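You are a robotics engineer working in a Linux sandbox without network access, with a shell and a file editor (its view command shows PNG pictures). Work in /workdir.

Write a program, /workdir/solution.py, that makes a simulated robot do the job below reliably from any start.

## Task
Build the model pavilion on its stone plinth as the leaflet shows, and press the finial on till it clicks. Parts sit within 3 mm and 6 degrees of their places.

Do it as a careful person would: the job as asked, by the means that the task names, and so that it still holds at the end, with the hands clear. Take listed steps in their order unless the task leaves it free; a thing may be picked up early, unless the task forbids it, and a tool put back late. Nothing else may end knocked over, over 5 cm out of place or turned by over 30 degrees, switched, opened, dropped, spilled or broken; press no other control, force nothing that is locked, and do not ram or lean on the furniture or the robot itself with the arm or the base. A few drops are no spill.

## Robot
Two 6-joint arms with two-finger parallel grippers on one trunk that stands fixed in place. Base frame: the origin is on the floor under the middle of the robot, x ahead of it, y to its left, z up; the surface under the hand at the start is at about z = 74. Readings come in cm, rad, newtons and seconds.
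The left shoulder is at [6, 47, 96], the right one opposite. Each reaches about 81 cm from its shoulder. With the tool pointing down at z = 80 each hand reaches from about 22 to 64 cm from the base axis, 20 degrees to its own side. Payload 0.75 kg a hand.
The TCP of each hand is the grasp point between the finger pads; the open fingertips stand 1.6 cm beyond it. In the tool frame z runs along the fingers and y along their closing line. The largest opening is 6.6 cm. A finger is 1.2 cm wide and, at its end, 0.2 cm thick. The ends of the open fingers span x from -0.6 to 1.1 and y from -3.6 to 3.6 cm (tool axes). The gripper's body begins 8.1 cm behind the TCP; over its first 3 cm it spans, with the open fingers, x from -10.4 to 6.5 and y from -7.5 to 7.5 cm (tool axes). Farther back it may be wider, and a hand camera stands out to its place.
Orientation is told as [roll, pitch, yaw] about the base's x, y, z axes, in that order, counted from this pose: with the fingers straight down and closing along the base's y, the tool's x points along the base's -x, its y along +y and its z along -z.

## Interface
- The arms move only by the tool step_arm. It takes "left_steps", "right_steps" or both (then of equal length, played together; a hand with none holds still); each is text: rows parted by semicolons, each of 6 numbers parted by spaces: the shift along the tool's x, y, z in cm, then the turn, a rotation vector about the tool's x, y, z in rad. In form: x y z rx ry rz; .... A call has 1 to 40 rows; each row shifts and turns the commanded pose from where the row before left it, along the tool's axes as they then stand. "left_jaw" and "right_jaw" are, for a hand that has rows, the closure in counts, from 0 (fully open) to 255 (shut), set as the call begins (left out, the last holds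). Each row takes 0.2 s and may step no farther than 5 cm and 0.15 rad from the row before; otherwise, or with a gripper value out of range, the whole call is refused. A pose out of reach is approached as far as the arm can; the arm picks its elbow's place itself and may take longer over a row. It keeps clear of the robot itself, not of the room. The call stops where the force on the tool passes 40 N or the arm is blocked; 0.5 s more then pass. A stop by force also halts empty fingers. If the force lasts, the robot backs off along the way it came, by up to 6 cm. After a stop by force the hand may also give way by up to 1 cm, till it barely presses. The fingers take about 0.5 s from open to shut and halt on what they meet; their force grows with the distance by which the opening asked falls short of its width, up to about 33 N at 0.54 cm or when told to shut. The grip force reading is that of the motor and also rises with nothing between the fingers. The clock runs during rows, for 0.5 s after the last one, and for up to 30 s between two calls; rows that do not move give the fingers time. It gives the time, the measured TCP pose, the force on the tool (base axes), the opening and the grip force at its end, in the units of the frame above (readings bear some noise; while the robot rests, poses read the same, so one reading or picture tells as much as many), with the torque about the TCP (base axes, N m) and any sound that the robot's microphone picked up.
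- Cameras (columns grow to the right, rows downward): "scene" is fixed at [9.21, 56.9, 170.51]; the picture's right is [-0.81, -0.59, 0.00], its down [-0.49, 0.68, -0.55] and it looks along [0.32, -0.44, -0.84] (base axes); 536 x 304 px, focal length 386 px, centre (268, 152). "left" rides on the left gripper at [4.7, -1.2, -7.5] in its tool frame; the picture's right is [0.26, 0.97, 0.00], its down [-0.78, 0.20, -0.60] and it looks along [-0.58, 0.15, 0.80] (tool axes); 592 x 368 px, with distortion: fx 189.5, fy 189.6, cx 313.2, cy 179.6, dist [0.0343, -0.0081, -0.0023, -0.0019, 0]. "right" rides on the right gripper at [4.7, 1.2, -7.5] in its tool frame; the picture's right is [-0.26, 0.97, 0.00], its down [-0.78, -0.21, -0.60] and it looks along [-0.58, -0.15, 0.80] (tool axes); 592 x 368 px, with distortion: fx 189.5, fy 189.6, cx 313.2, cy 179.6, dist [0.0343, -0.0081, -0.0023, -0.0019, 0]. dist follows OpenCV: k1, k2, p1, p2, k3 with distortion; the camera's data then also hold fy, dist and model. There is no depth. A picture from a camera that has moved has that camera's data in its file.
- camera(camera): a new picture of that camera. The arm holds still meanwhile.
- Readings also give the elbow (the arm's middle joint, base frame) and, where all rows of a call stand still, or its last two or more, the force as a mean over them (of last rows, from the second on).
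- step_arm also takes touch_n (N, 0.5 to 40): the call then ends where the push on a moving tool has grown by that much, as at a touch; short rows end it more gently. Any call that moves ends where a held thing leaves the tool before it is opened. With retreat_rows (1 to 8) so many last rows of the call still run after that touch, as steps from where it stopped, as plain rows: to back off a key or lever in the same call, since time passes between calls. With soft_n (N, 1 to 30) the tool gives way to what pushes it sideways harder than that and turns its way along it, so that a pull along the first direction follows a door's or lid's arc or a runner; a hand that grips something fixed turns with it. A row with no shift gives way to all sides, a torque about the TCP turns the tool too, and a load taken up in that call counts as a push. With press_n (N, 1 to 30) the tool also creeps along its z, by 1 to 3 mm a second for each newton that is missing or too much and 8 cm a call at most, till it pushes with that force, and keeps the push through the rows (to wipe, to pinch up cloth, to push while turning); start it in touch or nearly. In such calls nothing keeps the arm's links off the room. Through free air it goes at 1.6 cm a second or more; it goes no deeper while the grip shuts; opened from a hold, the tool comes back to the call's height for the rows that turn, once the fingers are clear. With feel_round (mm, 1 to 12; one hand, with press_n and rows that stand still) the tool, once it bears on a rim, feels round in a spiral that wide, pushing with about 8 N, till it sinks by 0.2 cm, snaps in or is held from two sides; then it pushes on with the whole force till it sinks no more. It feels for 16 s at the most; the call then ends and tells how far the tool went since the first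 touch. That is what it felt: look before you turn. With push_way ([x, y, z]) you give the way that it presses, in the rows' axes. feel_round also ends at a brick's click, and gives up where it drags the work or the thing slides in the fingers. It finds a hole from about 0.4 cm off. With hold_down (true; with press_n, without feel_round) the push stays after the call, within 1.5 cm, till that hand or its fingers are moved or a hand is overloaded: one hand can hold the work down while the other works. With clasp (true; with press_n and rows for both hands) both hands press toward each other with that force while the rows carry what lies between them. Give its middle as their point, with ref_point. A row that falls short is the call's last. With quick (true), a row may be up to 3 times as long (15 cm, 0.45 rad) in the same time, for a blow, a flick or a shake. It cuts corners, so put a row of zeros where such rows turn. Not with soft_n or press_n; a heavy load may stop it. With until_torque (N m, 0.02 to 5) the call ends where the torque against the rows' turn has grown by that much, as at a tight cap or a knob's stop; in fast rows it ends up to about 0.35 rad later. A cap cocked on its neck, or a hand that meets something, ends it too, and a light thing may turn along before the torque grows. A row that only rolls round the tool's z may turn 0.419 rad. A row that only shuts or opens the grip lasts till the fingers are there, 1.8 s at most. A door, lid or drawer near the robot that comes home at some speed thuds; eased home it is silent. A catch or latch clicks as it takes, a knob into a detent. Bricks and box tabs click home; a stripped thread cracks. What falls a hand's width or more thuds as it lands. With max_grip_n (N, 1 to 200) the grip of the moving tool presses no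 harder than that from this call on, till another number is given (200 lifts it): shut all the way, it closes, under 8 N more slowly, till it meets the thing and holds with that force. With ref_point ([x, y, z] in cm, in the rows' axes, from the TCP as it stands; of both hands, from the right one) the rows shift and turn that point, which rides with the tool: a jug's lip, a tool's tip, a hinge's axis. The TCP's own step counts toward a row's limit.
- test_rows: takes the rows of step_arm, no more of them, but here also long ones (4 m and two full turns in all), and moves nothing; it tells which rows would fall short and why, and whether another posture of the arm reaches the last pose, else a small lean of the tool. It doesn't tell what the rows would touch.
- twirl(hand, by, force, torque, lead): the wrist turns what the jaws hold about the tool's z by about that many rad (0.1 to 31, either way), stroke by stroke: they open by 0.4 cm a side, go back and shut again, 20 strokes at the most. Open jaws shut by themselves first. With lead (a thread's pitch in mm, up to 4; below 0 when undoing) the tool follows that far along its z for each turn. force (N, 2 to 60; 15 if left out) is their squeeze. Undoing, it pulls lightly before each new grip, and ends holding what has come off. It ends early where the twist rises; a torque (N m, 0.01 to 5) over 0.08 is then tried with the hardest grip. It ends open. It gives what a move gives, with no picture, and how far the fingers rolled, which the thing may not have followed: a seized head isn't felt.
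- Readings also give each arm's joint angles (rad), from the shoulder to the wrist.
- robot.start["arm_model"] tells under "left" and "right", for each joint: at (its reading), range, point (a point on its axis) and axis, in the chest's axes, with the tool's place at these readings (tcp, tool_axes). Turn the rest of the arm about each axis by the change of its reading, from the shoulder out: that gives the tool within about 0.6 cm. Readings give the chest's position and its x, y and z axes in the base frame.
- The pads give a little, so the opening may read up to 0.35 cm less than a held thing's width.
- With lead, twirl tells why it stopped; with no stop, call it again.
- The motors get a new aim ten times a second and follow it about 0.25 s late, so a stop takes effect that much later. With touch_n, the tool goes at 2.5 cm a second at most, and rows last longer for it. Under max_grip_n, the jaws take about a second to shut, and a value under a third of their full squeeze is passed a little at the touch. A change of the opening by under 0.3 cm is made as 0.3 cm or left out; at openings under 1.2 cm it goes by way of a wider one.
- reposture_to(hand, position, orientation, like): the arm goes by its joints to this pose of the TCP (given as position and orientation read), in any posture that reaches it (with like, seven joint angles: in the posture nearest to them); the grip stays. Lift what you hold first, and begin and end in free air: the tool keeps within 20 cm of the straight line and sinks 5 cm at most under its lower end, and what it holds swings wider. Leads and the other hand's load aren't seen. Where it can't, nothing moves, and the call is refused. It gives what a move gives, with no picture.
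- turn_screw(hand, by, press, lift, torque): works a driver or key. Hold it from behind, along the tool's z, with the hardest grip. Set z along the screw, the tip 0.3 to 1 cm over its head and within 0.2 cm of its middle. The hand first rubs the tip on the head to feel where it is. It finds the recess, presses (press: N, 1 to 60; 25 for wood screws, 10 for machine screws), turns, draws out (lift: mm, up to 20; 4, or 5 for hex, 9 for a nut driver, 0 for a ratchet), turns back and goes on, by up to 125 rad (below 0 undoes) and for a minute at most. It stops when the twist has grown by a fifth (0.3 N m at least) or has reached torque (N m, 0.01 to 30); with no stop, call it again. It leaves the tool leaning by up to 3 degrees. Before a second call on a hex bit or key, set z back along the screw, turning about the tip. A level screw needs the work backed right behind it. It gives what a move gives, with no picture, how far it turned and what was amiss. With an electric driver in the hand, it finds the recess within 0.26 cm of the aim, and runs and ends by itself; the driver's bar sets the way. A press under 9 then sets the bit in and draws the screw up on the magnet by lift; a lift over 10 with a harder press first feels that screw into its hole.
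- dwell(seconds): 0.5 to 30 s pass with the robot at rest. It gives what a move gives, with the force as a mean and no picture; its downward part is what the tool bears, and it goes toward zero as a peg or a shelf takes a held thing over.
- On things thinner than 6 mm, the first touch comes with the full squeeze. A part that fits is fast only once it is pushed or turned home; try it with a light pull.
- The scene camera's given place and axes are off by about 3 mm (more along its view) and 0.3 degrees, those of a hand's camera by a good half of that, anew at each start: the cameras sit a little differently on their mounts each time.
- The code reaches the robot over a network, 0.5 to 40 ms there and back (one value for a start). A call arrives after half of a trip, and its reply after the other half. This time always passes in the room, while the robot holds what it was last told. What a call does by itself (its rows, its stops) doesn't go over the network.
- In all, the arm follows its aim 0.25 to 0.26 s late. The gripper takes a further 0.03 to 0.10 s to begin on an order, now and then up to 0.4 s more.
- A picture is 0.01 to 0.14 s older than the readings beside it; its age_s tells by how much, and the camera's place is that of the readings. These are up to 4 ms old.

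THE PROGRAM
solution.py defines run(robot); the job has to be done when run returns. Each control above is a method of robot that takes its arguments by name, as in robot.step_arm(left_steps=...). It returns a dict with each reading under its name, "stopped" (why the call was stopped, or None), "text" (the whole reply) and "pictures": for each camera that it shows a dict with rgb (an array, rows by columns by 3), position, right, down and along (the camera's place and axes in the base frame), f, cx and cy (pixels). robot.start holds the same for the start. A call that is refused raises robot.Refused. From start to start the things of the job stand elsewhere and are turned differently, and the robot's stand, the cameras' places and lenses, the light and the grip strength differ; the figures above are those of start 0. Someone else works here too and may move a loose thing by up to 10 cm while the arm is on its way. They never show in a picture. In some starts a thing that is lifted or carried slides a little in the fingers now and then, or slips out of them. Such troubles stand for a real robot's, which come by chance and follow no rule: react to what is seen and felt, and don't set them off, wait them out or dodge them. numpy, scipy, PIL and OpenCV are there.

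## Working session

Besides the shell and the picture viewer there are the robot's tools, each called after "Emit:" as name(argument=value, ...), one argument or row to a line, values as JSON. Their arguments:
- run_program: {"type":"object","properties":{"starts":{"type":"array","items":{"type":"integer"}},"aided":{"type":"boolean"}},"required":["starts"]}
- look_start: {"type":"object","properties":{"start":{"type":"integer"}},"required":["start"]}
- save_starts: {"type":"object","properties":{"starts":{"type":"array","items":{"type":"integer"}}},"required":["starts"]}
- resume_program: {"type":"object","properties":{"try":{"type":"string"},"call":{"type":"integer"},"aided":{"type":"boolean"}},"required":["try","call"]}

Start 0 reads:
time_s: 0.0
left_position: [35.75, 30.89, 104.98]
left_orientation: [0.01, 0.019, -0.002]
left_ft_force: [-0.1, -0.4, -0.3]
left_torque: [-0.02, 0.01, -0.01]
left_width: 6.6
left_grasp_force: 0.1
left_joint angles: [0.496, -0.054, 0.0, 1.67, 0.0, 1.548, 0.494]
left_elbow: [9.81, 45.0, 126.3]
right_position: [28.48, -4.46, 104.73]
right_orientation: [-0.019, 0.012, 0.009]
right_ft_force: [0.5, -0.6, -0.4]
right_torque: [-0.02, 0.02, 0.02]
right_width: 6.6
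right_grasp_force: 0.0
right_joint angles: [1.084, 0.471, 0.0, 0.944, 0.002, 1.749, 1.075]
right_elbow: [14.79, -30.29, 120.0]
chest position: [-0.01, 0.02, 96.01]
chest axes: [[1.0, 0.0, 0.0], [0.0, 1.0, 0.0], [0.0, 0.0, 1.0]]
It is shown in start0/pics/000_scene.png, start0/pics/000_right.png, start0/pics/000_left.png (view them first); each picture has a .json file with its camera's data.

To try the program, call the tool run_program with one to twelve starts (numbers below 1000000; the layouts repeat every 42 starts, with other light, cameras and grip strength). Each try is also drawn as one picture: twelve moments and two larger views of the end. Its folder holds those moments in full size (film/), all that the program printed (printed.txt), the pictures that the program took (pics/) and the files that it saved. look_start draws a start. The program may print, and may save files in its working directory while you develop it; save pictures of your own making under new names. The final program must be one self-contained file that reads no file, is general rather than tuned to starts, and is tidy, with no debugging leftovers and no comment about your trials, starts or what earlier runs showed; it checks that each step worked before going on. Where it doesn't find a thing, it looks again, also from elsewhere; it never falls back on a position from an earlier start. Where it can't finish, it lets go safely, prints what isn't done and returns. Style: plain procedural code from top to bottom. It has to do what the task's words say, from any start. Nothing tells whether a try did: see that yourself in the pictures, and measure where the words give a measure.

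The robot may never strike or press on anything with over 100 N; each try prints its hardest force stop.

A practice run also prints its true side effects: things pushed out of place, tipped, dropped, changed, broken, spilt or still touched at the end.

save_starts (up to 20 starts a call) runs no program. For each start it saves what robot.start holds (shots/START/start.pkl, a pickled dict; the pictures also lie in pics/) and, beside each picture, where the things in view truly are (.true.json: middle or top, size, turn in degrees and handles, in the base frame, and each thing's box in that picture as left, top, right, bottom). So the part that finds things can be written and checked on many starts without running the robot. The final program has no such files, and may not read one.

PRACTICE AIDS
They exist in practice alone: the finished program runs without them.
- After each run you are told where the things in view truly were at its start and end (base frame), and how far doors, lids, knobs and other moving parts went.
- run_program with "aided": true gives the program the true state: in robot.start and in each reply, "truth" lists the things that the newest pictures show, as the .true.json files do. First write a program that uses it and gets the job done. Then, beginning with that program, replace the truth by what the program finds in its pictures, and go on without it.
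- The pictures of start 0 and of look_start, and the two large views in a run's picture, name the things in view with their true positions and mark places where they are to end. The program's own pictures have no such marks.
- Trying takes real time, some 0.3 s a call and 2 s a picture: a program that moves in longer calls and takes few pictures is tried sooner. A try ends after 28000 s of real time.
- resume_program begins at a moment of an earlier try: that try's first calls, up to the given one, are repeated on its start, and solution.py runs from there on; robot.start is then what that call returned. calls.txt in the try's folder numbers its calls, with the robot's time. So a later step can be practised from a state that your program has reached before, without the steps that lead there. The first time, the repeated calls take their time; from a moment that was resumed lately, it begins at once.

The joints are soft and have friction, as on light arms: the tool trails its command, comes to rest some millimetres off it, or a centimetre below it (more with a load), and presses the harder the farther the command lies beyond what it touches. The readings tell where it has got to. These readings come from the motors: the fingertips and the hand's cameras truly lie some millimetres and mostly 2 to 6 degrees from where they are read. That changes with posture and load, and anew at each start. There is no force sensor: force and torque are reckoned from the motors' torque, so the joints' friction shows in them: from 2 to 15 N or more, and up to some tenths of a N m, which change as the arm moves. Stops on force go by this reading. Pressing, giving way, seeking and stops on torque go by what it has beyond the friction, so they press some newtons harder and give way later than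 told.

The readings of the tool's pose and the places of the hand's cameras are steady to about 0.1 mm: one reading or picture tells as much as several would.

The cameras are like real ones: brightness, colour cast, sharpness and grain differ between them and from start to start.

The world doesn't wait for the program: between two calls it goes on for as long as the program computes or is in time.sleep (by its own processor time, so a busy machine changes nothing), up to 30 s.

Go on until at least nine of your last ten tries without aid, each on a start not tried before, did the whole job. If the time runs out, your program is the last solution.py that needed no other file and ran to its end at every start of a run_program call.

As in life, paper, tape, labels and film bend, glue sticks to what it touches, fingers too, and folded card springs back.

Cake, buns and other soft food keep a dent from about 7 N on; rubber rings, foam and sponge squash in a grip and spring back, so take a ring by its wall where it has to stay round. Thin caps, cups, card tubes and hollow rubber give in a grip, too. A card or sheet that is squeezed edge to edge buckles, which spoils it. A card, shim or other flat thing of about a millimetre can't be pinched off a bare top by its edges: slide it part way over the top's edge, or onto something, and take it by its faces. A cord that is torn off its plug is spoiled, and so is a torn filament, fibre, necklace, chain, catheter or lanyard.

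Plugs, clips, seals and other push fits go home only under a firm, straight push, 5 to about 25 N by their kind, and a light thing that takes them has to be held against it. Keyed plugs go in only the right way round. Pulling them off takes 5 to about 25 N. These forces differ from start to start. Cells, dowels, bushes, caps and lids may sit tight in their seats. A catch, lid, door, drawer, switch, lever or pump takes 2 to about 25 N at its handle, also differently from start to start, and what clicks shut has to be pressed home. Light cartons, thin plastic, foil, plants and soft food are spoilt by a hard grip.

```bash
cd /workdir; ls -laR . | head -50; cat start0/pics/*.json; nproc; free -g; python3 -c "import cv2, scipy, numpy; print(cv2.__version__, scipy.__version__, numpy.__version__)"
```

```text
.:
total 16
drwxr-xr-x  4 agent agent 4096 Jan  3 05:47 .
drwxr-xr-x 22 root  root  4096 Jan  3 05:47 ..
drwxr-xr-x  2 agent agent 4096 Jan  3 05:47 pics
drwxr-xr-x  3 agent agent 4096 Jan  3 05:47 start0

./pics:
total 8
drwxr-xr-x 2 agent agent 4096 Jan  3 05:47 .
drwxr-xr-x 4 agent agent 4096 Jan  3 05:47 ..

./start0:
total 12
drwxr-xr-x 3 agent agent 4096 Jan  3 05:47 .
drwxr-xr-x 4 agent agent 4096 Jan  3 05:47 ..
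drwxr-xr-x 2 agent agent 4096 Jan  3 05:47 pics

./start0/pics:
total 876
drwxr-xr-x 2 agent agent   4096 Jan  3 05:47 .
drwxr-xr-x 3 agent agent   4096 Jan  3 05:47 ..
-rw-r--r-- 1 agent agent    275 Jan  1  1970 000_left.json
-rw-r--r-- 1 agent agent 262091 Jan  1  1970 000_left.png
-rw-r--r-- 1 agent agent    276 Jan  1  1970 000_right.json
-rw-r--r-- 1 agent agent 331472 Jan  1  1970 000_right.png
-rw-r--r-- 1 agent agent    194 Jan  1  1970 000_scene.json
-rw-r--r-- 1 agent agent 281651 Jan  1  1970 000_scene.png
{"position": [31.21, 29.55, 112.65], "right": [-0.2537, 0.9672, 0.016], "down": [0.7875, 0.1969, 0.5839], "along": [0.5615, 0.1607, -0.8116], "f": 189.5, "cx": 313.2, "cy": 179.6, "fy": 189.6, "dist": [0.0343, -0.0081, -0.0023, -0.0019, 0], "model": "radial", "age_s": 0.038}{"position": [23.83, -3.11, 112.24], "right": [0.2474, 0.9687, -0.021], "down": [0.7846, -0.1875, 0.591], "along": [0.5685, -0.1626, -0.8065], "f": 189.5, "cx": 313.2, "cy": 179.6, "fy": 189.6, "dist": [0.0343, -0.0081, -0.0023, -0.0019, 0], "model": "radial", "age_s": 0.031}{"position": [9.21, 56.9, 170.51], "right": [-0.8066, -0.5911, 0.0], "down": [-0.495, 0.6754, -0.5466], "along": [0.3231, -0.4409, -0.8374], "f": 385.5, "cx": 268.0, "cy": 152.0, "age_s": 0.031}2
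               total        used        free      shared  buff/cache   available
Mem:               3           0           3           0           0           3
Swap:              0           0           0
4.12.0 1.16.1 2.3.5
```

View /workdir/start0/pics/000_scene.png

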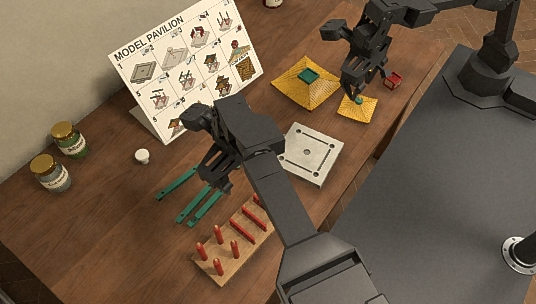

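View /workdir/start0/pics/000_right.png

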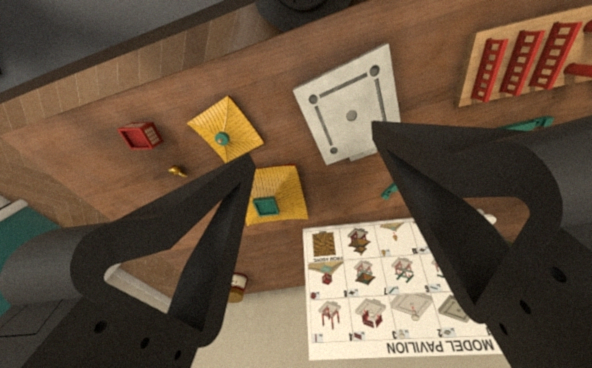

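View /workdir/start0/pics/000_left.png

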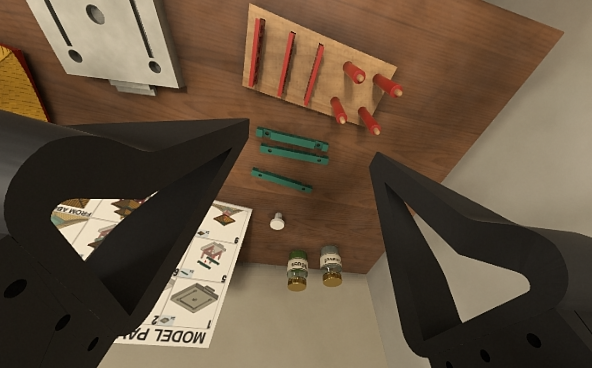

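Emit:
look_start(
  start=0,
)

```text
time_s: 0.0
left_position: [35.75, 30.89, 104.98]
left_orientation: [0.01, 0.019, -0.002]
left_ft_force: [-0.1, -0.4, -0.3]
left_torque: [-0.02, 0.01, -0.01]
left_width: 6.6
left_grasp_force: 0.1
left_joint angles: [0.496, -0.054, 0.0, 1.67, 0.0, 1.548, 0.494]
left_elbow: [9.81, 45.0, 126.3]
right_position: [28.48, -4.46, 104.73]
right_orientation: [-0.019, 0.012, 0.009]
right_ft_force: [0.5, -0.6, -0.4]
right_torque: [-0.02, 0.02, 0.02]
right_width: 6.6
right_grasp_force: 0.0
right_joint angles: [1.084, 0.471, 0.0, 0.944, 0.002, 1.749, 1.075]
right_elbow: [14.79, -30.29, 120.0]
chest position: [-0.01, 0.02, 96.01]
chest axes: [[1.0, 0.0, 0.0], [0.0, 1.0, 0.0], [0.0, 0.0, 1.0]]
pictures: runs/001_start0/pics/000_scene.png, runs/001_start0/pics/000_right.png, runs/001_start0/pics/000_left.png
```

Emit:
save_starts(
  starts=[0,1,2,3,4,5,6,7,8,9,10,11,12,13,14,15,16,17,18,19],
)

```text
shots/0: start.pkl, 
shots/1: start.pkl, 
shots/2: start.pkl, 
shots/3: start.pkl, 
shots/4: start.pkl, 
shots/5: start.pkl, 
shots/6: start.pkl, 
shots/7: start.pkl, pics/000_scene.true.json, pics/000_right.true.json, pics/000_left.true.json
shots/8: start.pkl, 
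shots/9: start.pkl, 
shots/10: start.pkl, 
shots/11: start.pkl, 
shots/12: start.pkl, 
shots/13: start.pkl, pics/000_scene.true.json, pics/000_right.true.json, pics/000_left.true.json
shots/14: start.pkl, pics/000_scene.true.json, pics/000_right.true.json, pics/000_left.true.json
shots/15: start.pkl, 
shots/16: start.pkl, 
shots/17: start.pkl, pics/000_scene.true.json, pics/000_right.true.json, pics/000_left.true.json
shots/18: start.pkl, pics/000_scene.true.json, pics/000_right.true.json, pics/000_left.true.json
shots/19: start.pkl, pics/000_scene.true.json, pics/000_right.true.json, pics/000_left.true.json
```

```bash
cd /workdir; ls -R runs shots/0 shots/7; cat shots/7/pics/000_scene.true.json; echo; python3 -c "
import pickle
d=pickle.load(open('shots/0/start.pkl','rb'))
for k,v in d.items():
    if k=='pictures':
        for c,p in v.items(): print(c,{a:(b if a!='rgb' else b.shape) for a,b in p.items()})
    else: print(k,':',v)
"
```

```text
runs:
001_start0

runs/001_start0:
pics

runs/001_start0/pics:
000_left.json
000_left.png
000_right.json
000_right.png
000_scene.json
000_scene.png

shots/0:
pics
start.pkl

shots/0/pics:
000_left.json
000_left.png
000_right.json
000_right.png
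000_scene.json
000_scene.png

shots/7:
pics
start.pkl

shots/7/pics:
000_left.json
000_left.png
000_left.true.json
000_right.json
000_right.png
000_right.true.json
000_scene.json
000_scene.png
000_scene.true.json
{"time_s": 0.0, "things": [{"name": "stone plinth", "centre": [45.4, -9.6, 75.2], "size": [16.4, 18.6, 2.4], "yaw": -83.0, "tilt": 0, "foot_top_z": [74.0, 76.4], "box": [290, 136, 331, 182]}, {"name": "pavilion column", "centre": [35.3, 27.8, 80.2], "size": [1.6, 1.6, 11.5], "yaw": -90.0, "tilt": 0, "foot_top_z": [74.5, 86.0], "box": [236, 100, 240, 115]}, {"name": "pavilion column", "centre": [35.3, 22.2, 80.2], "size": [1.6, 1.6, 11.5], "yaw": -90.0, "tilt": 0, "foot_top_z": [74.5, 86.0], "box": [242, 108, 246, 123]}, {"name": "pavilion column", "centre": [29.7, 27.8, 80.2], "size": [1.6, 1.6, 11.5], "yaw": -90.0, "tilt": 0, "foot_top_z": [74.5, 86.0], "box": [225, 105, 230, 121]}, {"name": "pavilion column", "centre": [29.7, 22.2, 80.2], "size": [1.6, 1.6, 11.5], "yaw": -90.0, "tilt": 0, "foot_top_z": [74.5, 86.0], "box": [231, 113, 236, 129]}, {"name": "pavilion railing", "centre": [32.4, 17.0, 77.1], "size": [8.4, 0.6, 4.2], "yaw": 0.0, "tilt": 0, "foot_top_z": [75.0, 79.2], "box": [237, 123, 253, 137]}, {"name": "pavilion railing", "centre": [32.4, 12.5, 77.1], "size": [8.4, 0.6, 4.2], "yaw": 0.0, "tilt": 0, "foot_top_z": [75.0, 79.2], "box": [242, 130, 259, 143]}, {"name": "pavilion railing", "centre": [32.4, 8.0, 77.1], "size": [8.4, 0.6, 4.2], "yaw": 0.0, "tilt": 0, "foot_top_z": [75.0, 79.2], "box": [247, 137, 264, 150]}, {"name": "model table", "centre": [27.9, -2.0, 75.9], "size": [3.8, 3.8, 3.9], "yaw": -73.0, "tilt": 0, "foot_top_z": [74.0, 77.9], "box": [255, 160, 264, 170]}, {"name": "pavilion beam", "centre": [39.5, 37.6, 74.7], "size": [15.2, 1.6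, 1.4], "yaw": 169.0, "tilt": 0, "foot_top_z": [74.0, 75.4], "box": [220, 92, 250, 105]}, {"name": "pavilion beam", "centre": [59.0, -3.8, 74.7], "size": [15.2, 1.6, 1.4], "yaw": -95.0, "tilt": 0, "foot_top_z": [74.0, 75.4], "box": [308, 125, 329, 151]}, {"name": "pavilion beam", "centre": [51.4, 24.0, 74.7], "size": [15.2, 1.6, 1.4], "yaw": -92.0, "tilt": 180, "foot_top_z": [74.0, 75.4], "box": [262, 95, 274, 109]}, {"name": "pavilion beam", "centre": [60.8, 18.6, 74.7], "size": [15.2, 1.6, 1.4], "yaw": -67.0, "tilt": 180, "foot_top_z": [74.0, 75.4]}, {"name": "large pavilion roof", "centre": [50.3, -32.7, 76.6], "size": [17.6, 17.6, 5.2], "yaw": -12.0, "tilt": 0, "foot_top_z": [74.0, 79.2], "box": [316, 169, 373, 219]}, {"name": "pavilion lantern", "centre": [33.9, -44.2, 75.9], "size": [4.2, 4.2, 3.8], "yaw": -43.0, "tilt": 0, "foot_top_z": [74.0, 77.8], "box": [325, 227, 337, 242]}, {"name": "small pavilion roof", "centre": [31.5, -33.3, 76.7], "size": [10.4, 10.4, 5.4], "yaw": -16.0, "tilt": 0, "foot_top_z": [74.0, 79.4], "box": [293, 202, 326, 233]}]}
stopped : None
text : time_s: 0.0
left_position: [35.75, 30.89, 104.98]
left_orientation: [0.01, 0.019, -0.002]
left_ft_force: [-0.1, -0.4, -0.3]
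left_torque: [-0.02, 0.01, -0.01]
left_width: 6.6
left_grasp_force: 0.1
left_joint angles: [0.496, -0.054, 0.0, 1.67, 0.0, 1.548, 0.494]
left_elbow: [9.81, 45.0, 126.3]
right_position: [28.48, -4.46, 104.73]
right_orientation: [-0.019, 0.012, 0.009]
right_ft_force: [0.5, -0.6, -0.4]
right_torque: [-0.02, 0.02, 0.02]
right_width: 6.6
right_grasp_force: 0.0
right_joint angles: [1.084, 0.471, 0.0, 0.944, 0.002, 1.749, 1.075]
right_elbow: [14.79, -30.29, 120.0]
chest position: [-0.01, 0.02, 96.01]
chest axes: [[1.0, 0.0, 0.0], [0.0, 1.0, 0.0], [0.0, 0.0, 1.0]]
time_s : 0.0
left_position : [35.75, 30.89, 104.98]
left_orientation : [0.01, 0.019, -0.002]
left_ft_force : [-0.1, -0.4, -0.3]
left_torque : [-0.02, 0.01, -0.01]
left_width : 6.6
left_grasp_force : 0.1
left_joint angles : [0.496, -0.054, 0.0, 1.67, 0.0, 1.548, 0.494]
left_elbow : [9.81, 45.0, 126.3]
right_position : [28.48, -4.46, 104.73]
right_orientation : [-0.019, 0.012, 0.009]
right_ft_force : [0.5, -0.6, -0.4]
right_torque : [-0.02, 0.02, 0.02]
right_width : 6.6
right_grasp_force : 0.0
right_joint angles : [1.084, 0.471, 0.0, 0.944, 0.002, 1.749, 1.075]
right_elbow : [14.79, -30.29, 120.0]
chest position : [-0.01, 0.02, 96.01]
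chest axes : [[1.0, 0.0, 0.0], [0.0, 1.0, 0.0], [0.0, 0.0, 1.0]]
scene {'position': array([  9.21,  56.9 , 170.51]), 'right': array([-0.8066, -0.5911,  0.    ]), 'down': array([-0.495 ,  0.6754, -0.5466]), 'along': array([ 0.3231, -0.4409, -0.8374]), 'f': 385.5, 'cx': 268.0, 'cy': 152.0, 'age_s': 0.031, 'rgb': (304, 536, 3)}
right {'position': array([ 23.83,  -3.11, 112.24]), 'right': array([ 0.2474,  0.9687, -0.021 ]), 'down': array([ 0.7846, -0.1875,  0.591 ]), 'along': array([ 0.5685, -0.1626, -0.8065]), 'f': 189.5, 'cx': 313.2, 'cy': 179.6, 'fy': 189.6, 'dist': array([ 0.0343, -0.0081, -0.0023, -0.0019,  0.    ]), 'model': 'radial', 'age_s': 0.031, 'rgb': (368, 592, 3)}
left {'position': array([ 31.21,  29.55, 112.65]), 'right': array([-0.2537,  0.9672,  0.016 ]), 'down': array([0.7875, 0.1969, 0.5839]), 'along': array([ 0.5615,  0.1607, -0.8116]), 'f': 189.5, 'cx': 313.2, 'cy': 179.6, 'fy': 189.6, 'dist': array([ 0.0343, -0.0081, -0.0023, -0.0019,  0.    ]), 'model': 'radial', 'age_s': 0.038, 'rgb': (368, 592, 3)}
arm_model : {'left': {'at': [0.49637, -0.0548, 0.0, 1.66993, -0.00017, 1.54898, 0.49323], 'range': [[-3.05433, 3.05433], [-1.81514, 1.22173], [0.0, 0.0], [0.03491, 3.10669], [-3.05433, 3.05433], [-1.8326, 2.19911], [-3.05433, 3.05433]], 'point': [[6.0, 47.0, -4.81], [6.0, 47.0, 0.0], [6.0, 47.0, 0.0], [9.78, 44.95, 30.28], [27.35, 35.44, 29.39], [36.14, 30.68, 28.95], [35.93, 30.79, 18.48]], 'axis': [[0.0, 0.0, -1.0], [0.4762, 0.8793, 0.0], [0.0, 0.0, 0.0], [0.4762, 0.8793, 0.0], [-0.8785, 0.4757, 0.0443], [0.4762, 0.8793, 0.0002], [0.0197, -0.0109, 0.9997]], 'slides': [False, False, False, False, False, False, False], 'tcp': [35.75, 30.9, 8.98], 'tool_axes': [[-0.9998, 0.0022, 0.0189], [0.0024, 0.9999, 0.0108], [-0.0189, 0.0108, -0.9998]]}, 'right': {'at':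 [1.08402, 0.47054, 0.0, 0.94422, 0.00192, 1.74917, 1.0753], 'range': [[-3.05433, 3.05433], [-1.81514, 1.22173], [0.0, 0.0], [0.03491, 3.10669], [-3.05433, 3.05433], [-1.8326, 2.19911], [-3.05433, 3.05433]], 'point': [[6.0, -47.0, -4.8], [6.0, -47.0, 0.0], [6.0, -47.0, 0.0], [14.84, -30.29, 24.04], [24.08, -12.82, 27.14], [28.71, -4.09, 28.7], [28.58, -4.29, 18.23]], 'axis': [[0.0, 0.0, 1.0], [-0.8839, 0.4677, 0.0], [0.0, 0.0, 0.0], [-0.8839, 0.4677, 0.0], [0.462, 0.8732, 0.1553], [-0.884, 0.4674, 0.002], [-0.0122, -0.0189, -0.9997]], 'slides': [False, False, False, False, False, False, False], 'tcp': [28.47, -4.47, 8.73], 'tool_axes': [[-0.9999, -0.0082, 0.0116], [-0.0084, 0.9998, -0.0188], [-0.0114, -0.0189, -0.9998]]}}
```

View /workdir/runs/001_start0/pics/000_scene.png

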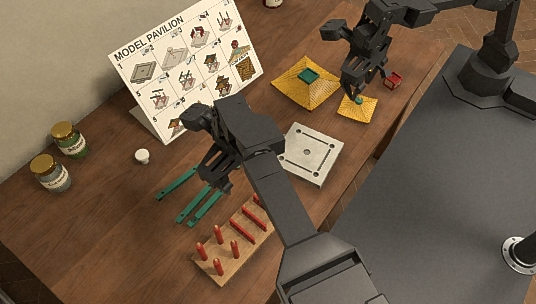

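```bash
cd /workdir; for s in 7 13 14 17 18 19; do echo "== $s"; python3 -c "
import json
seen={}
for c in ['scene','left','right']:
    d=json.load(open('shots/$s/pics/000_%s.true.json'%c))
    for t in d['things']:
        t.pop('box',None)
        seen[json.dumps(t)]=1
for k in seen:
    t=json.loads(k); print(t['name'],t.get('centre'),t.get('size'),t.get('yaw'),t.get('tilt'),t.get('foot_top_z'),{a:b for a,b in t.items() if a not in ('name','centre','size','yaw','tilt','foot_top_z')})
"; done
python3 -c "
from PIL import Image
for k in range(2):
    W=Image.new('RGB',(536*3,304*4))
    for i in range(10):
        W.paste(Image.open('shots/%d/pics/000_scene.png'%(i+10*k)),((i%3)*536,(i//3)*304))
    W.save('pics/m%d.png'%k)
"
```

```text
== 7
stone plinth [45.4, -9.6, 75.2] [16.4, 18.6, 2.4] -83.0 0 [74.0, 76.4] {}
pavilion column [35.3, 27.8, 80.2] [1.6, 1.6, 11.5] -90.0 0 [74.5, 86.0] {}
pavilion column [35.3, 22.2, 80.2] [1.6, 1.6, 11.5] -90.0 0 [74.5, 86.0] {}
pavilion column [29.7, 27.8, 80.2] [1.6, 1.6, 11.5] -90.0 0 [74.5, 86.0] {}
pavilion column [29.7, 22.2, 80.2] [1.6, 1.6, 11.5] -90.0 0 [74.5, 86.0] {}
pavilion railing [32.4, 17.0, 77.1] [8.4, 0.6, 4.2] 0.0 0 [75.0, 79.2] {}
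pavilion railing [32.4, 12.5, 77.1] [8.4, 0.6, 4.2] 0.0 0 [75.0, 79.2] {}
pavilion railing [32.4, 8.0, 77.1] [8.4, 0.6, 4.2] 0.0 0 [75.0, 79.2] {}
model table [27.9, -2.0, 75.9] [3.8, 3.8, 3.9] -73.0 0 [74.0, 77.9] {}
pavilion beam [39.5, 37.6, 74.7] [15.2, 1.6, 1.4] 169.0 0 [74.0, 75.4] {}
pavilion beam [59.0, -3.8, 74.7] [15.2, 1.6, 1.4] -95.0 0 [74.0, 75.4] {}
pavilion beam [51.4, 24.0, 74.7] [15.2, 1.6, 1.4] -92.0 180 [74.0, 75.4] {}
pavilion beam [60.8, 18.6, 74.7] [15.2, 1.6, 1.4] -67.0 180 [74.0, 75.4] {}
large pavilion roof [50.3, -32.7, 76.6] [17.6, 17.6, 5.2] -12.0 0 [74.0, 79.2] {}
pavilion lantern [33.9, -44.2, 75.9] [4.2, 4.2, 3.8] -43.0 0 [74.0, 77.8] {}
small pavilion roof [31.5, -33.3, 76.7] [10.4, 10.4, 5.4] -16.0 0 [74.0, 79.4] {}
== 13
stone plinth [53.7, 1.4, 75.2] [16.4, 18.6, 2.4] -80.0 0 [74.0, 76.4] {}
pavilion column [49.0, 34.4, 80.2] [1.6, 1.6, 11.5] -118.0 0 [74.5, 86.0] {}
pavilion column [46.4, 29.4, 80.2] [1.6, 1.6, 11.5] -118.0 0 [74.5, 86.0] {}
pavilion column [44.0, 37.0, 80.2] [1.6, 1.6, 11.5] -118.0 0 [74.5, 86.0] {}
pavilion column [41.5, 32.0, 80.2] [1.6, 1.6, 11.5] -118.0 0 [74.5, 86.0] {}
pavilion railing [41.5, 26.1, 77.1] [8.4, 0.6, 4.2] -28.0 0 [75.0, 79.2] {}
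pavilion railing [39.5, 22.1, 77.1] [8.4, 0.6, 4.2] -28.0 0 [75.0, 79.2] {}
pavilion railing [37.4, 18.1, 77.1] [8.4, 0.6, 4.2] -28.0 0 [75.0, 79.2] {}
model table [38.1, -10.1, 75.9] [3.8, 3.8, 3.9] -76.0 0 [74.0, 77.9] {}
pavilion beam [27.6, 10.4, 74.7] [15.2, 1.6, 1.4] -91.0 0 [74.0, 75.4] {}
pavilion beam [42.5, 47.5, 74.7] [15.2, 1.6, 1.4] 35.0 0 [74.0, 75.4] {}
pavilion beam [58.1, 30.9, 74.7] [15.2, 1.6, 1.4] -85.0 180 [74.0, 75.4] {}
pavilion beam [65.2, 31.0, 74.7] [15.2, 1.6, 1.4] -116.0 180 [74.0, 75.4] {}
large pavilion roof [55.7, -24.1, 76.6] [17.6, 17.6, 5.2] 106.0 0 [74.0, 79.2] {}
pavilion lantern [39.1, 8.0, 75.9] [4.2, 4.2, 3.8] 98.0 0 [74.0, 77.8] {}
small pavilion roof [36.7, -29.2, 76.7] [10.4, 10.4, 5.4] 16.0 0 [74.0, 79.4] {}
== 14
stone plinth [39.3, -9.1, 75.2] [16.4, 18.6, 2.4] 55.0 0 [74.0, 76.4] {}
pavilion column [32.5, 28.8, 80.2] [1.6, 1.6, 11.5] -86.0 0 [74.5, 86.0] {}
pavilion column [32.9, 23.2, 80.2] [1.6, 1.6, 11.5] -86.0 0 [74.5, 86.0] {}
pavilion column [26.9, 28.4, 80.2] [1.6, 1.6, 11.5] -86.0 0 [74.5, 86.0] {}
pavilion column [27.3, 22.8, 80.2] [1.6, 1.6, 11.5] -86.0 0 [74.5, 86.0] {}
pavilion railing [30.5, 17.8, 77.1] [8.4, 0.6, 4.2] 4.0 0 [75.0, 79.2] {}
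pavilion railing [30.8, 13.3, 77.1] [8.4, 0.6, 4.2] 4.0 0 [75.0, 79.2] {}
pavilion railing [31.2, 8.8, 77.1] [8.4, 0.6, 4.2] 4.0 0 [75.0, 79.2] {}
model table [61.7, 19.3, 75.9] [3.8, 3.8, 3.9] 143.0 0 [74.0, 77.9] {}
pavilion beam [36.2, 38.4, 74.7] [15.2, 1.6, 1.4] -43.0 0 [74.0, 75.4] {}
pavilion beam [39.9, 13.7, 74.7] [15.2, 1.6, 1.4] -96.0 0 [74.0, 75.4] {}
pavilion beam [46.4, 22.1, 74.7] [15.2, 1.6, 1.4] -108.0 180 [74.0, 75.4] {}
pavilion beam [55.6, 19.7, 74.7] [15.2, 1.6, 1.4] -84.0 180 [74.0, 75.4] {}
large pavilion roof [44.9, -33.4, 76.6] [17.6, 17.6, 5.2] -88.0 0 [74.0, 79.2] {}
pavilion lantern [22.8, -44.3, 75.9] [4.2, 4.2, 3.8] 4.0 0 [74.0, 77.8] {}
small pavilion roof [24.5, -34.1, 76.7] [10.4, 10.4, 5.4] -79.0 0 [74.0, 79.4] {}
== 17
stone plinth [48.8, -4.9, 75.2] [16.4, 18.6, 2.4] -163.0 0 [74.0, 76.4] {}
pavilion column [41.1, 34.6, 80.2] [1.6, 1.6, 11.5] -96.0 0 [74.5, 86.0] {}
pavilion column [40.6, 29.0, 80.2] [1.6, 1.6, 11.5] -96.0 0 [74.5, 86.0] {}
pavilion column [35.6, 35.2, 80.2] [1.6, 1.6, 11.5] -96.0 0 [74.5, 86.0] {}
pavilion column [35.0, 29.6, 80.2] [1.6, 1.6, 11.5] -96.0 0 [74.5, 86.0] {}
pavilion railing [37.2, 24.2, 77.1] [8.4, 0.6, 4.2] -6.0 0 [75.0, 79.2] {}
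pavilion railing [36.8, 19.7, 77.1] [8.4, 0.6, 4.2] -6.0 0 [75.0, 79.2] {}
pavilion railing [36.3, 15.2, 77.1] [8.4, 0.6, 4.2] -6.0 0 [75.0, 79.2] {}
model table [62.3, 11.5, 75.9] [3.8, 3.8, 3.9] 47.0 0 [74.0, 77.9] {}
pavilion beam [48.6, 26.8, 74.7] [15.2, 1.6, 1.4] -83.0 0 [74.0, 75.4] {}
pavilion beam [52.9, 26.5, 74.7] [15.2, 1.6, 1.4] 91.0 0 [74.0, 75.4] {}
pavilion beam [66.8, 23.7, 74.7] [15.2, 1.6, 1.4] -79.0 180 [74.0, 75.4] {}
pavilion beam [58.2, 26.9, 74.7] [15.2, 1.6, 1.4] -82.0 180 [74.0, 75.4] {}
large pavilion roof [56.0, -28.0, 76.6] [17.6, 17.6, 5.2] -8.0 0 [74.0, 79.2] {}
pavilion lantern [41.6, -26.5, 75.9] [4.2, 4.2, 3.8] 153.0 0 [74.0, 77.8] {}
small pavilion roof [50.0, -48.6, 76.7] [10.4, 10.4, 5.4] -94.0 0 [74.0, 79.4] {}
== 18
stone plinth [55.9, 7.9, 75.2] [16.4, 18.6, 2.4] 93.0 0 [74.0, 76.4] {}
pavilion column [40.3, 43.9, 80.2] [1.6, 1.6, 11.5] -90.0 0 [74.5, 86.0] {}
pavilion column [40.3, 38.3, 80.2] [1.6, 1.6, 11.5] -90.0 0 [74.5, 86.0] {}
pavilion column [34.7, 43.8, 80.2] [1.6, 1.6, 11.5] -90.0 0 [74.5, 86.0] {}
pavilion column [34.7, 38.2, 80.2] [1.6, 1.6, 11.5] -90.0 0 [74.5, 86.0] {}
pavilion railing [37.6, 33.1, 77.1] [8.4, 0.6, 4.2] 0.0 0 [75.0, 79.2] {}
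pavilion railing [37.6, 28.6, 77.1] [8.4, 0.6, 4.2] 0.0 0 [75.0, 79.2] {}
pavilion railing [37.7, 24.1, 77.1] [8.4, 0.6, 4.2] 0.0 0 [75.0, 79.2] {}
model table [49.7, 31.3, 75.9] [3.8, 3.8, 3.9] 179.0 0 [74.0, 77.9] {}
pavilion beam [51.0, 46.9, 74.7] [15.2, 1.6, 1.4] 93.0 0 [74.0, 75.4] {}
pavilion beam [67.0, 39.4, 74.7] [15.2, 1.6, 1.4] 92.0 0 [74.0, 75.4] {}
pavilion beam [56.9, 33.7, 74.7] [15.2, 1.6, 1.4] -81.0 180 [74.0, 75.4] {}
pavilion beam [63.0, 34.7, 74.7] [15.2, 1.6, 1.4] -94.0 180 [74.0, 75.4] {}
large pavilion roof [54.9, -15.2, 76.6] [17.6, 17.6, 5.2] 170.0 0 [74.0, 79.2] {}
pavilion lantern [38.2, 1.3, 75.9] [4.2, 4.2, 3.8] 97.0 0 [74.0, 77.8] {}
small pavilion roof [40.2, -36.5, 76.7] [10.4, 10.4, 5.4] 122.0 0 [74.0, 79.4] {}
== 19
stone plinth [58.0, -13.2, 75.2] [16.4, 18.6, 2.4] -5.0 0 [74.0, 76.4] {}
pavilion column [40.8, 17.3, 80.2] [1.6, 1.6, 11.5] -92.0 0 [74.5, 86.0] {}
pavilion column [40.6, 11.7, 80.2] [1.6, 1.6, 11.5] -92.0 0 [74.5, 86.0] {}
pavilion column [35.2, 17.6, 80.2] [1.6, 1.6, 11.5] -92.0 0 [74.5, 86.0] {}
pavilion column [35.0, 12.0, 80.2] [1.6, 1.6, 11.5] -92.0 0 [74.5, 86.0] {}
pavilion railing [37.6, 6.7, 77.1] [8.4, 0.6, 4.2] -2.0 0 [75.0, 79.2] {}
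pavilion railing [37.4, 2.2, 77.1] [8.4, 0.6, 4.2] -2.0 0 [75.0, 79.2] {}
pavilion railing [37.2, -2.3, 77.1] [8.4, 0.6, 4.2] -2.0 0 [75.0, 79.2] {}
model table [67.5, 19.7, 75.9] [3.8, 3.8, 3.9] -20.0 0 [74.0, 77.9] {}
pavilion beam [39.7, 26.8, 74.7] [15.2, 1.6, 1.4] -19.0 0 [74.0, 75.4] {}
pavilion beam [50.8, 13.9, 74.7] [15.2, 1.6, 1.4] -103.0 0 [74.0, 75.4] {}
pavilion beam [56.6, 6.6, 74.7] [15.2, 1.6, 1.4] -98.0 180 [74.0, 75.4] {}
pavilion beam [62.6, 15.9, 74.7] [15.2, 1.6, 1.4] -89.0 180 [74.0, 75.4] {}
large pavilion roof [56.6, -44.2, 76.6] [17.6, 17.6, 5.2] -100.0 0 [74.0, 79.2] {}
pavilion lantern [31.8, -16.6, 75.9] [4.2, 4.2, 3.8] -133.0 0 [74.0, 77.8] {}
small pavilion roof [36.5, -41.7, 76.7] [10.4, 10.4, 5.4] 36.0 0 [74.0, 79.4] {}
```

View /workdir/pics/m0.png

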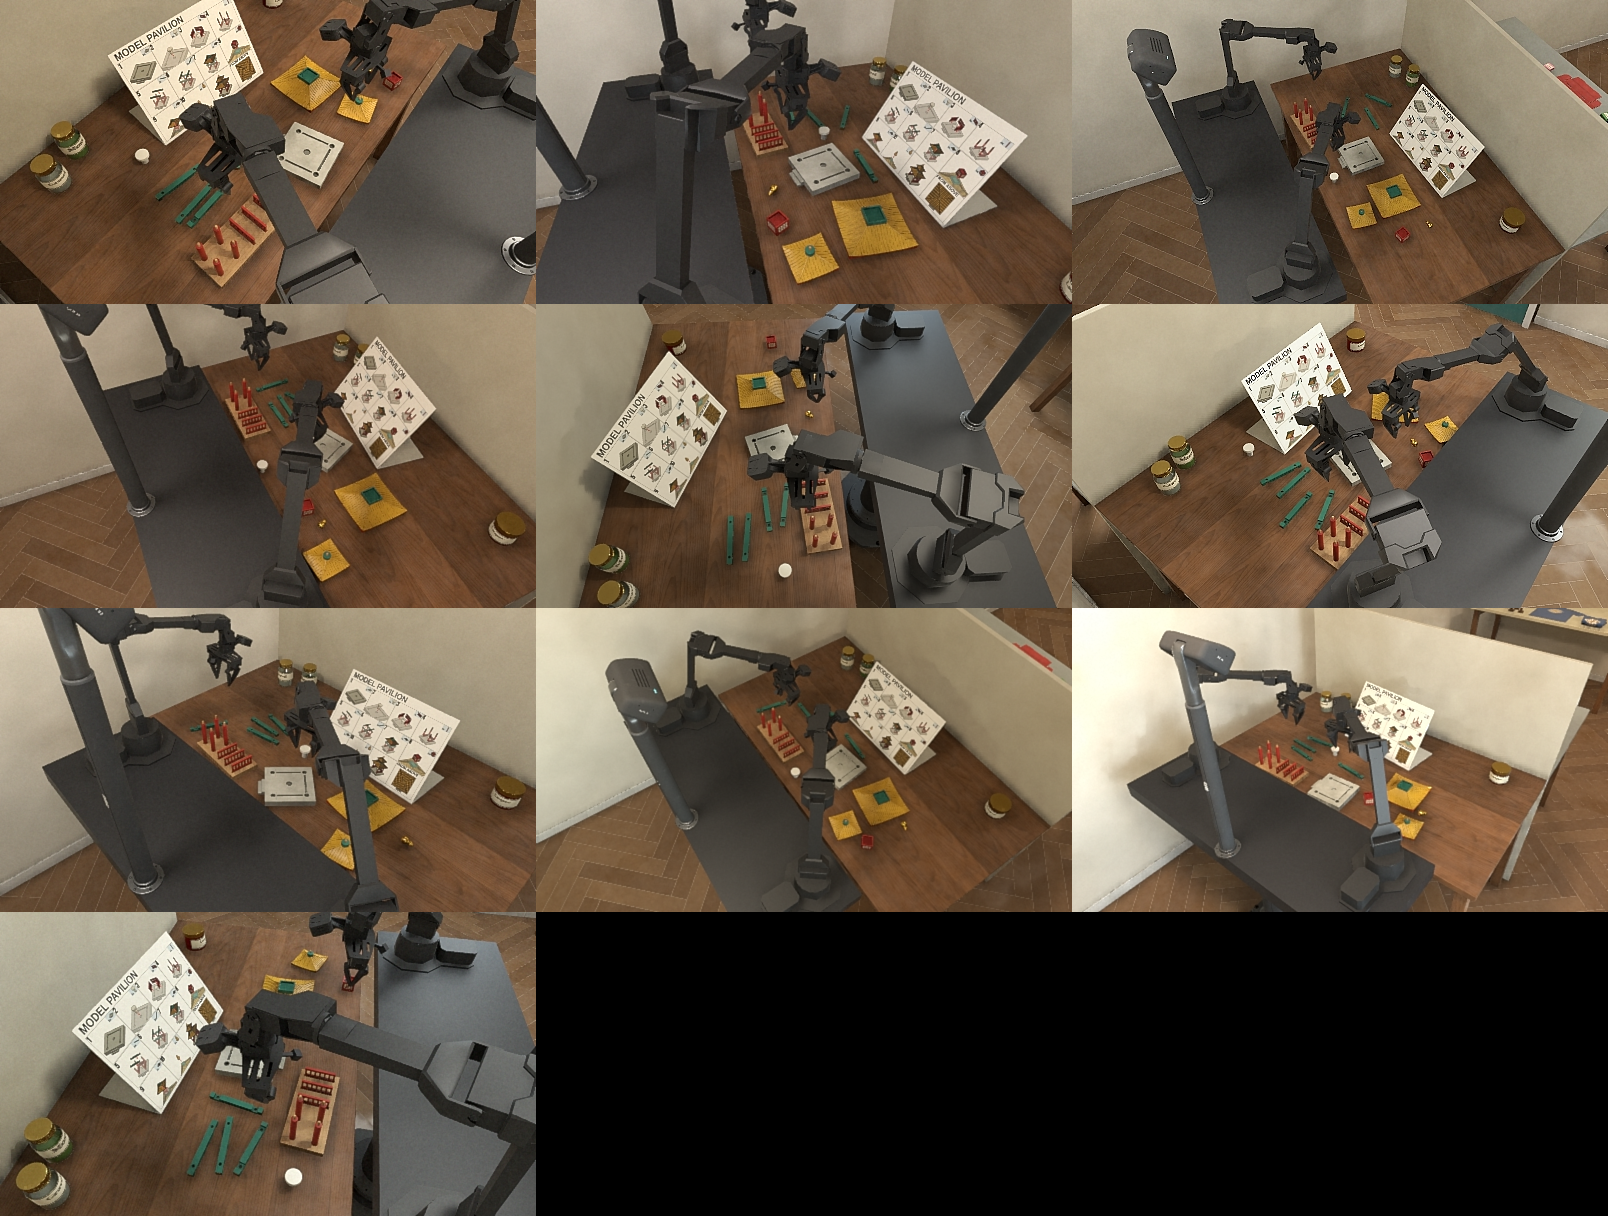

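View /workdir/pics/m1.png

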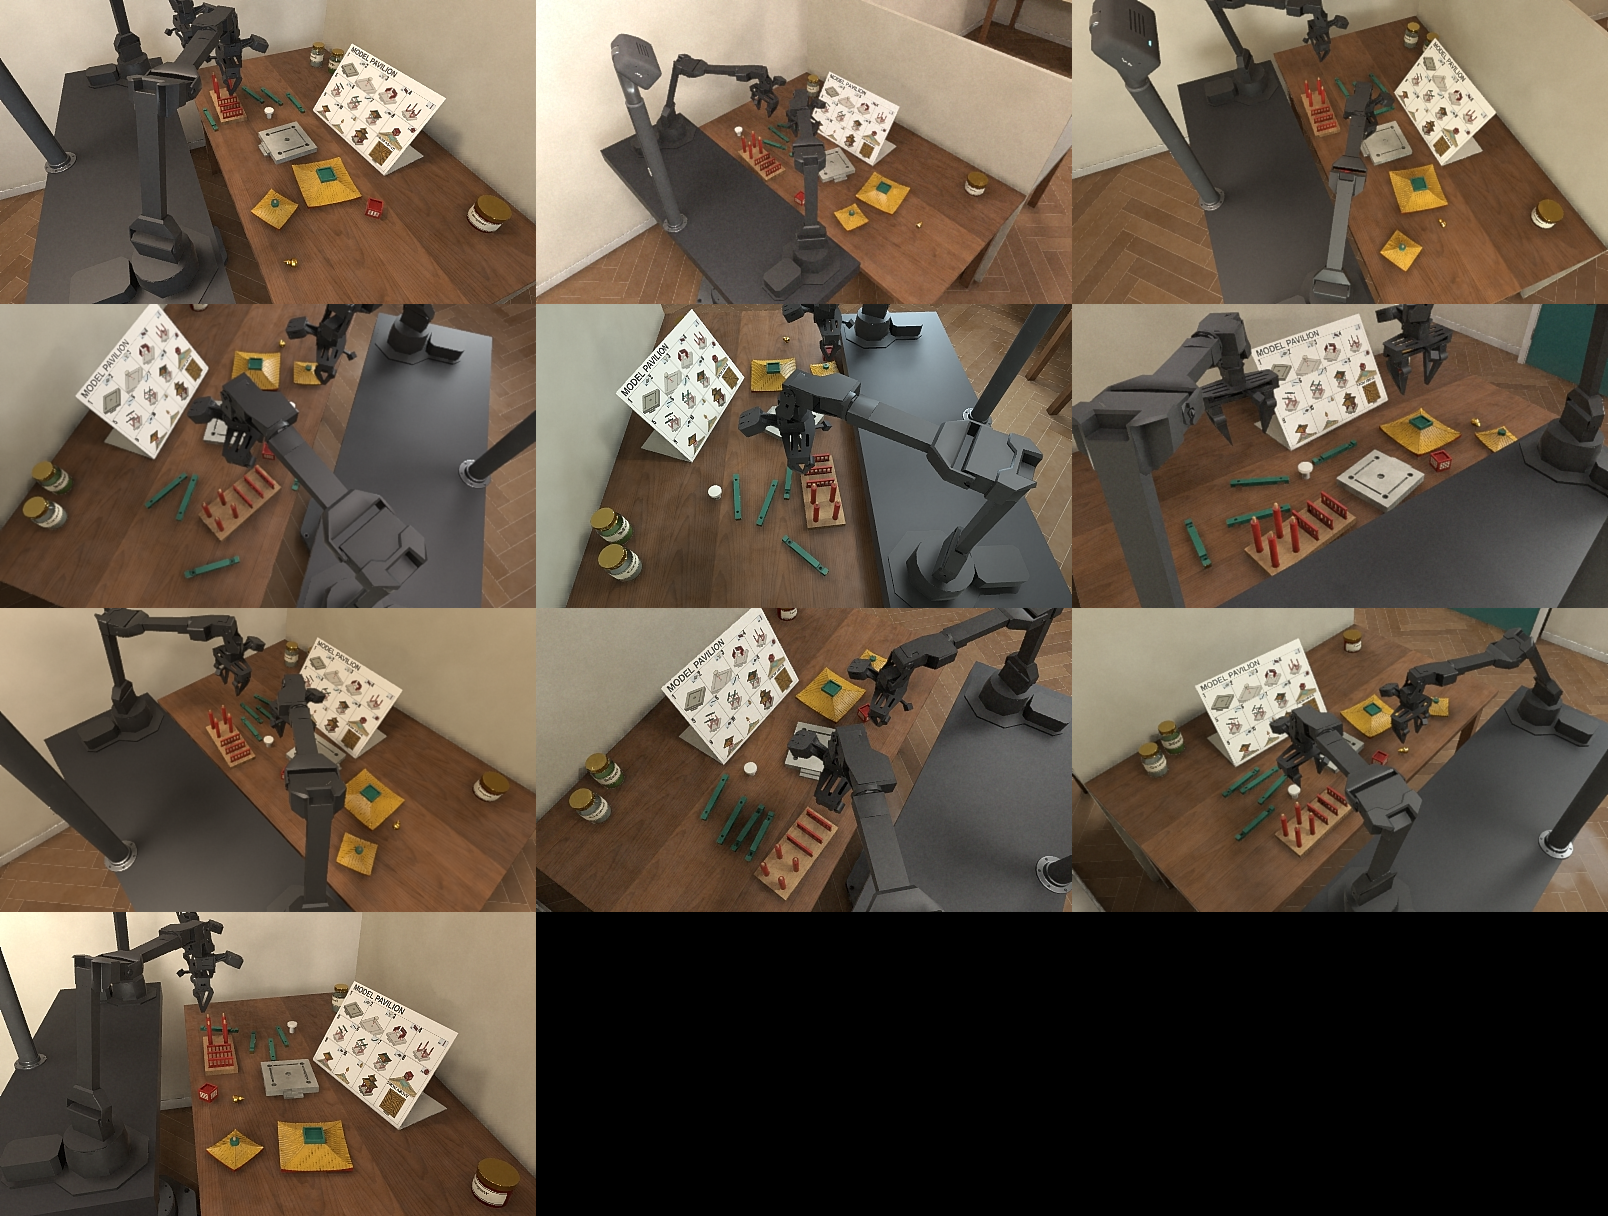

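Emit:
save_starts(
  starts=[20,21,22,23,24,25,26,27,28,29,30,31,32,33,34,35,36,37,38,39],
)

```text
shots/20: start.pkl, 
shots/21: start.pkl, 
shots/22: start.pkl, 
shots/23: start.pkl, 
shots/24: start.pkl, 
shots/25: start.pkl, 
shots/26: start.pkl, pics/000_scene.true.json, pics/000_right.true.json, pics/000_left.true.json
shots/27: start.pkl, 
shots/28: start.pkl, 
shots/29: start.pkl, 
shots/30: start.pkl, 
shots/31: start.pkl, 
shots/32: start.pkl, 
shots/33: start.pkl, 
shots/34: start.pkl, 
shots/35: start.pkl, 
shots/36: start.pkl, 
shots/37: start.pkl, 
shots/38: start.pkl, 
shots/39: start.pkl, 
```

Emit:
look_start(
  start=14,
)

```text
time_s: 0.0
left_position: [36.16, 26.76, 104.68]
left_orientation: [0.014, 0.019, -0.004]
left_ft_force: [1.0, 0.4, 0.5]
left_torque: [0.01, -0.01, -0.03]
left_width: 6.6
left_grasp_force: 0.1
left_joint angles: [0.592, 0.03, 0.0, 1.581, 0.0, 1.555, 0.586]
left_elbow: [11.7, 43.22, 125.81]
right_position: [27.98, -6.75, 107.01]
right_orientation: [-0.017, 0.01, 0.009]
right_ft_force: [0.3, 0.0, 0.3]
right_torque: [-0.02, 0.02, -0.02]
right_width: 6.6
right_grasp_force: 0.1
right_joint angles: [1.07, 0.384, 0.0, 1.004, 0.002, 1.773, 1.061]
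right_elbow: [14.11, -32.28, 121.6]
chest position: [-0.01, -0.0, 95.99]
chest axes: [[1.0, 0.0, 0.0], [0.0, 1.0, 0.0], [0.0, 0.0, 1.0]]
pictures: runs/004_start14/pics/000_scene.png, runs/004_start14/pics/000_right.png, runs/004_start14/pics/000_left.png
```

```bash
cd /workdir; cat shots/26/pics/000_scene.true.json | python3 -c "
import json,sys
for t in json.load(sys.stdin)['things']: print(t['name'],t.get('centre'),t.get('size'),t.get('yaw'),t.get('tilt'))"
python3 -c "
from PIL import Image
W=Image.new('RGB',(592*2,368*2))
W.paste(Image.open('runs/004_start14/pics/000_scene.png'),(0,0))
W.paste(Image.open('runs/004_start14/pics/000_left.png'),(0,368))
W.paste(Image.open('runs/004_start14/pics/000_right.png'),(592,368))
W.save('pics/a.png')
import pickle
for s in range(0,40,3):
    d=pickle.load(open('shots/%d/start.pkl'%s,'rb'))
    p=d['pictures']
    print(s,d['left_position'],d['right_position'],d['chest position'],p['scene']['position'],p['scene']['f'],p['scene']['rgb'].shape,[(p[c]['f'],p[c]['fy'],p[c]['cx'],p[c]['cy'],list(map(float,p[c]['dist']))) for c in ['left']],p['right']['f'])
"
```

```text
stone plinth [55.8, -3.3, 75.2] [16.4, 18.6, 2.4] -6.0 0
pavilion column [43.4, 30.3, 80.2] [1.6, 1.6, 11.5] -104.0 0
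pavilion column [42.1, 24.9, 80.2] [1.6, 1.6, 11.5] -104.0 0
pavilion column [38.0, 31.6, 80.2] [1.6, 1.6, 11.5] -104.0 0
pavilion column [36.7, 26.2, 80.2] [1.6, 1.6, 11.5] -104.0 0
pavilion railing [38.2, 20.5, 77.1] [8.4, 0.6, 4.2] -14.0 0
pavilion railing [37.1, 16.1, 77.1] [8.4, 0.6, 4.2] -14.0 0
pavilion railing [36.0, 11.8, 77.1] [8.4, 0.6, 4.2] -14.0 0
model table [41.2, -1.9, 75.9] [3.8, 3.8, 3.9] -14.0 0
pavilion beam [50.8, 31.5, 74.7] [15.2, 1.6, 1.4] -93.0 0
pavilion beam [72.2, 21.3, 74.7] [15.2, 1.6, 1.4] -83.0 0
pavilion beam [57.4, 23.6, 74.7] [15.2, 1.6, 1.4] -84.0 180
pavilion beam [67.8, 20.3, 74.7] [15.2, 1.6, 1.4] -89.0 180
large pavilion roof [61.6, -37.6, 76.6] [17.6, 17.6, 5.2] 7.0 0
pavilion lantern [36.4, -22.1, 75.9] [4.2, 4.2, 3.8] 52.0 0
small pavilion roof [40.7, -39.4, 76.7] [10.4, 10.4, 5.4] 75.0 0
0 [35.75, 30.89, 104.98] [28.48, -4.46, 104.73] [-0.01, 0.02, 96.01] [  9.21  56.9  170.51] 385.5 (304, 536, 3) [(189.5, 189.6, 313.2, 179.6, [0.0343, -0.0081, -0.0023, -0.0019, 0.0])] 189.5
3 [32.83, 32.13, 100.03] [34.82, -4.6, 95.39] [-0.0, -0.01, 96.0] [-11.79 -78.92 190.73] 400.8 (304, 536, 3) [(189.5, 189.6, 313.2, 179.6, [0.0343, -0.0081, -0.0023, -0.0019, 0.0])] 189.5
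6 [37.65, 40.87, 100.24] [35.02, -0.79, 95.29] [0.01, 0.0, 96.0] [-38.76 -64.8  174.66] 417.6 (304, 536, 3) [(189.5, 189.6, 313.2, 179.6, [0.0343, -0.0081, -0.0023, -0.0019, 0.0])] 189.5
9 [43.1, 29.91, 100.56] [28.44, -3.98, 104.38] [-0.01, 0.01, 95.99] [ 35.24  69.67 156.  ] 361.8 (304, 536, 3) [(189.5, 189.6, 313.2, 179.6, [0.0343, -0.0081, -0.0023, -0.0019, 0.0])] 189.5
12 [32.55, 34.29, 103.65] [35.03, 0.99, 95.19] [0.0, 0.02, 95.99] [ -0.9  -71.59 200.53] 373.1 (304, 536, 3) [(189.5, 189.6, 313.2, 179.6, [0.0343, -0.0081, -0.0023, -0.0019, 0.0])] 189.5
15 [35.88, 21.41, 102.69] [26.2, -12.3, 106.88] [0.0, 0.0, 95.99] [-27.35  45.55 147.29] 417.6 (304, 536, 3) [(189.5, 189.6, 313.2, 179.6, [0.0343, -0.0081, -0.0023, -0.0019, 0.0])] 189.5
18 [35.03, 37.76, 101.77] [28.54, 1.89, 95.32] [-0.01, 0.01, 96.0] [-17.25  83.49 182.91] 417.6 (304, 536, 3) [(189.5, 189.6, 313.2, 179.6, [0.0343, -0.0081, -0.0023, -0.0019, 0.0])] 189.5
21 [32.57, 13.76, 103.61] [37.42, -18.38, 100.76] [0.01, 0.01, 95.99] [ 27.81 -86.65 147.75] 287.2 (304, 536, 3) [(189.5, 189.6, 313.2, 179.6, [0.0343, -0.0081, -0.0023, -0.0019, 0.0])] 189.5
24 [35.73, 21.7, 101.46] [34.17, -8.49, 99.11] [-0.02, 0.02, 95.99] [ 43.56  72.83 149.18] 333.5 (304, 536, 3) [(189.5, 189.6, 313.2, 179.6, [0.0343, -0.0081, -0.0023, -0.0019, 0.0])] 189.5
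27 [34.4, 23.79, 108.15] [33.82, -9.65, 101.08] [-0.01, -0.0, 96.0] [  7.07   1.27 189.03] 298.3 (304, 536, 3) [(189.5, 189.6, 313.2, 179.6, [0.0343, -0.0081, -0.0023, -0.0019, 0.0])] 189.5
30 [43.92, 37.98, 105.2] [35.0, -2.79, 95.35] [-0.0, 0.01, 95.99] [-21.62  58.49 154.24] 417.6 (304, 536, 3) [(189.5, 189.6, 313.2, 179.6, [0.0343, -0.0081, -0.0023, -0.0019, 0.0])] 189.5
33 [42.03, 24.76, 101.52] [31.83, -15.37, 102.72] [0.01, 0.0, 95.99] [-28.37  53.4  144.91] 417.6 (304, 536, 3) [(189.5, 189.6, 313.2, 179.6, [0.0343, -0.0081, -0.0023, -0.0019, 0.0])] 189.5
36 [34.74, 6.11, 99.47] [41.56, -30.14, 101.5] [-0.0, 0.01, 96.01] [ 43.55  61.81 149.87] 336.9 (304, 536, 3) [(189.5, 189.6, 313.2, 179.6, [0.0343, -0.0081, -0.0023, -0.0019, 0.0])] 189.5
39 [30.53, 17.92, 108.33] [27.88, -7.28, 104.02] [0.01, -0.01, 95.99] [ 18.99  54.32 166.99] 313.6 (304, 536, 3) [(189.5, 189.6, 313.2, 179.6, [0.0343, -0.0081, -0.0023, -0.0019, 0.0])] 189.5
```

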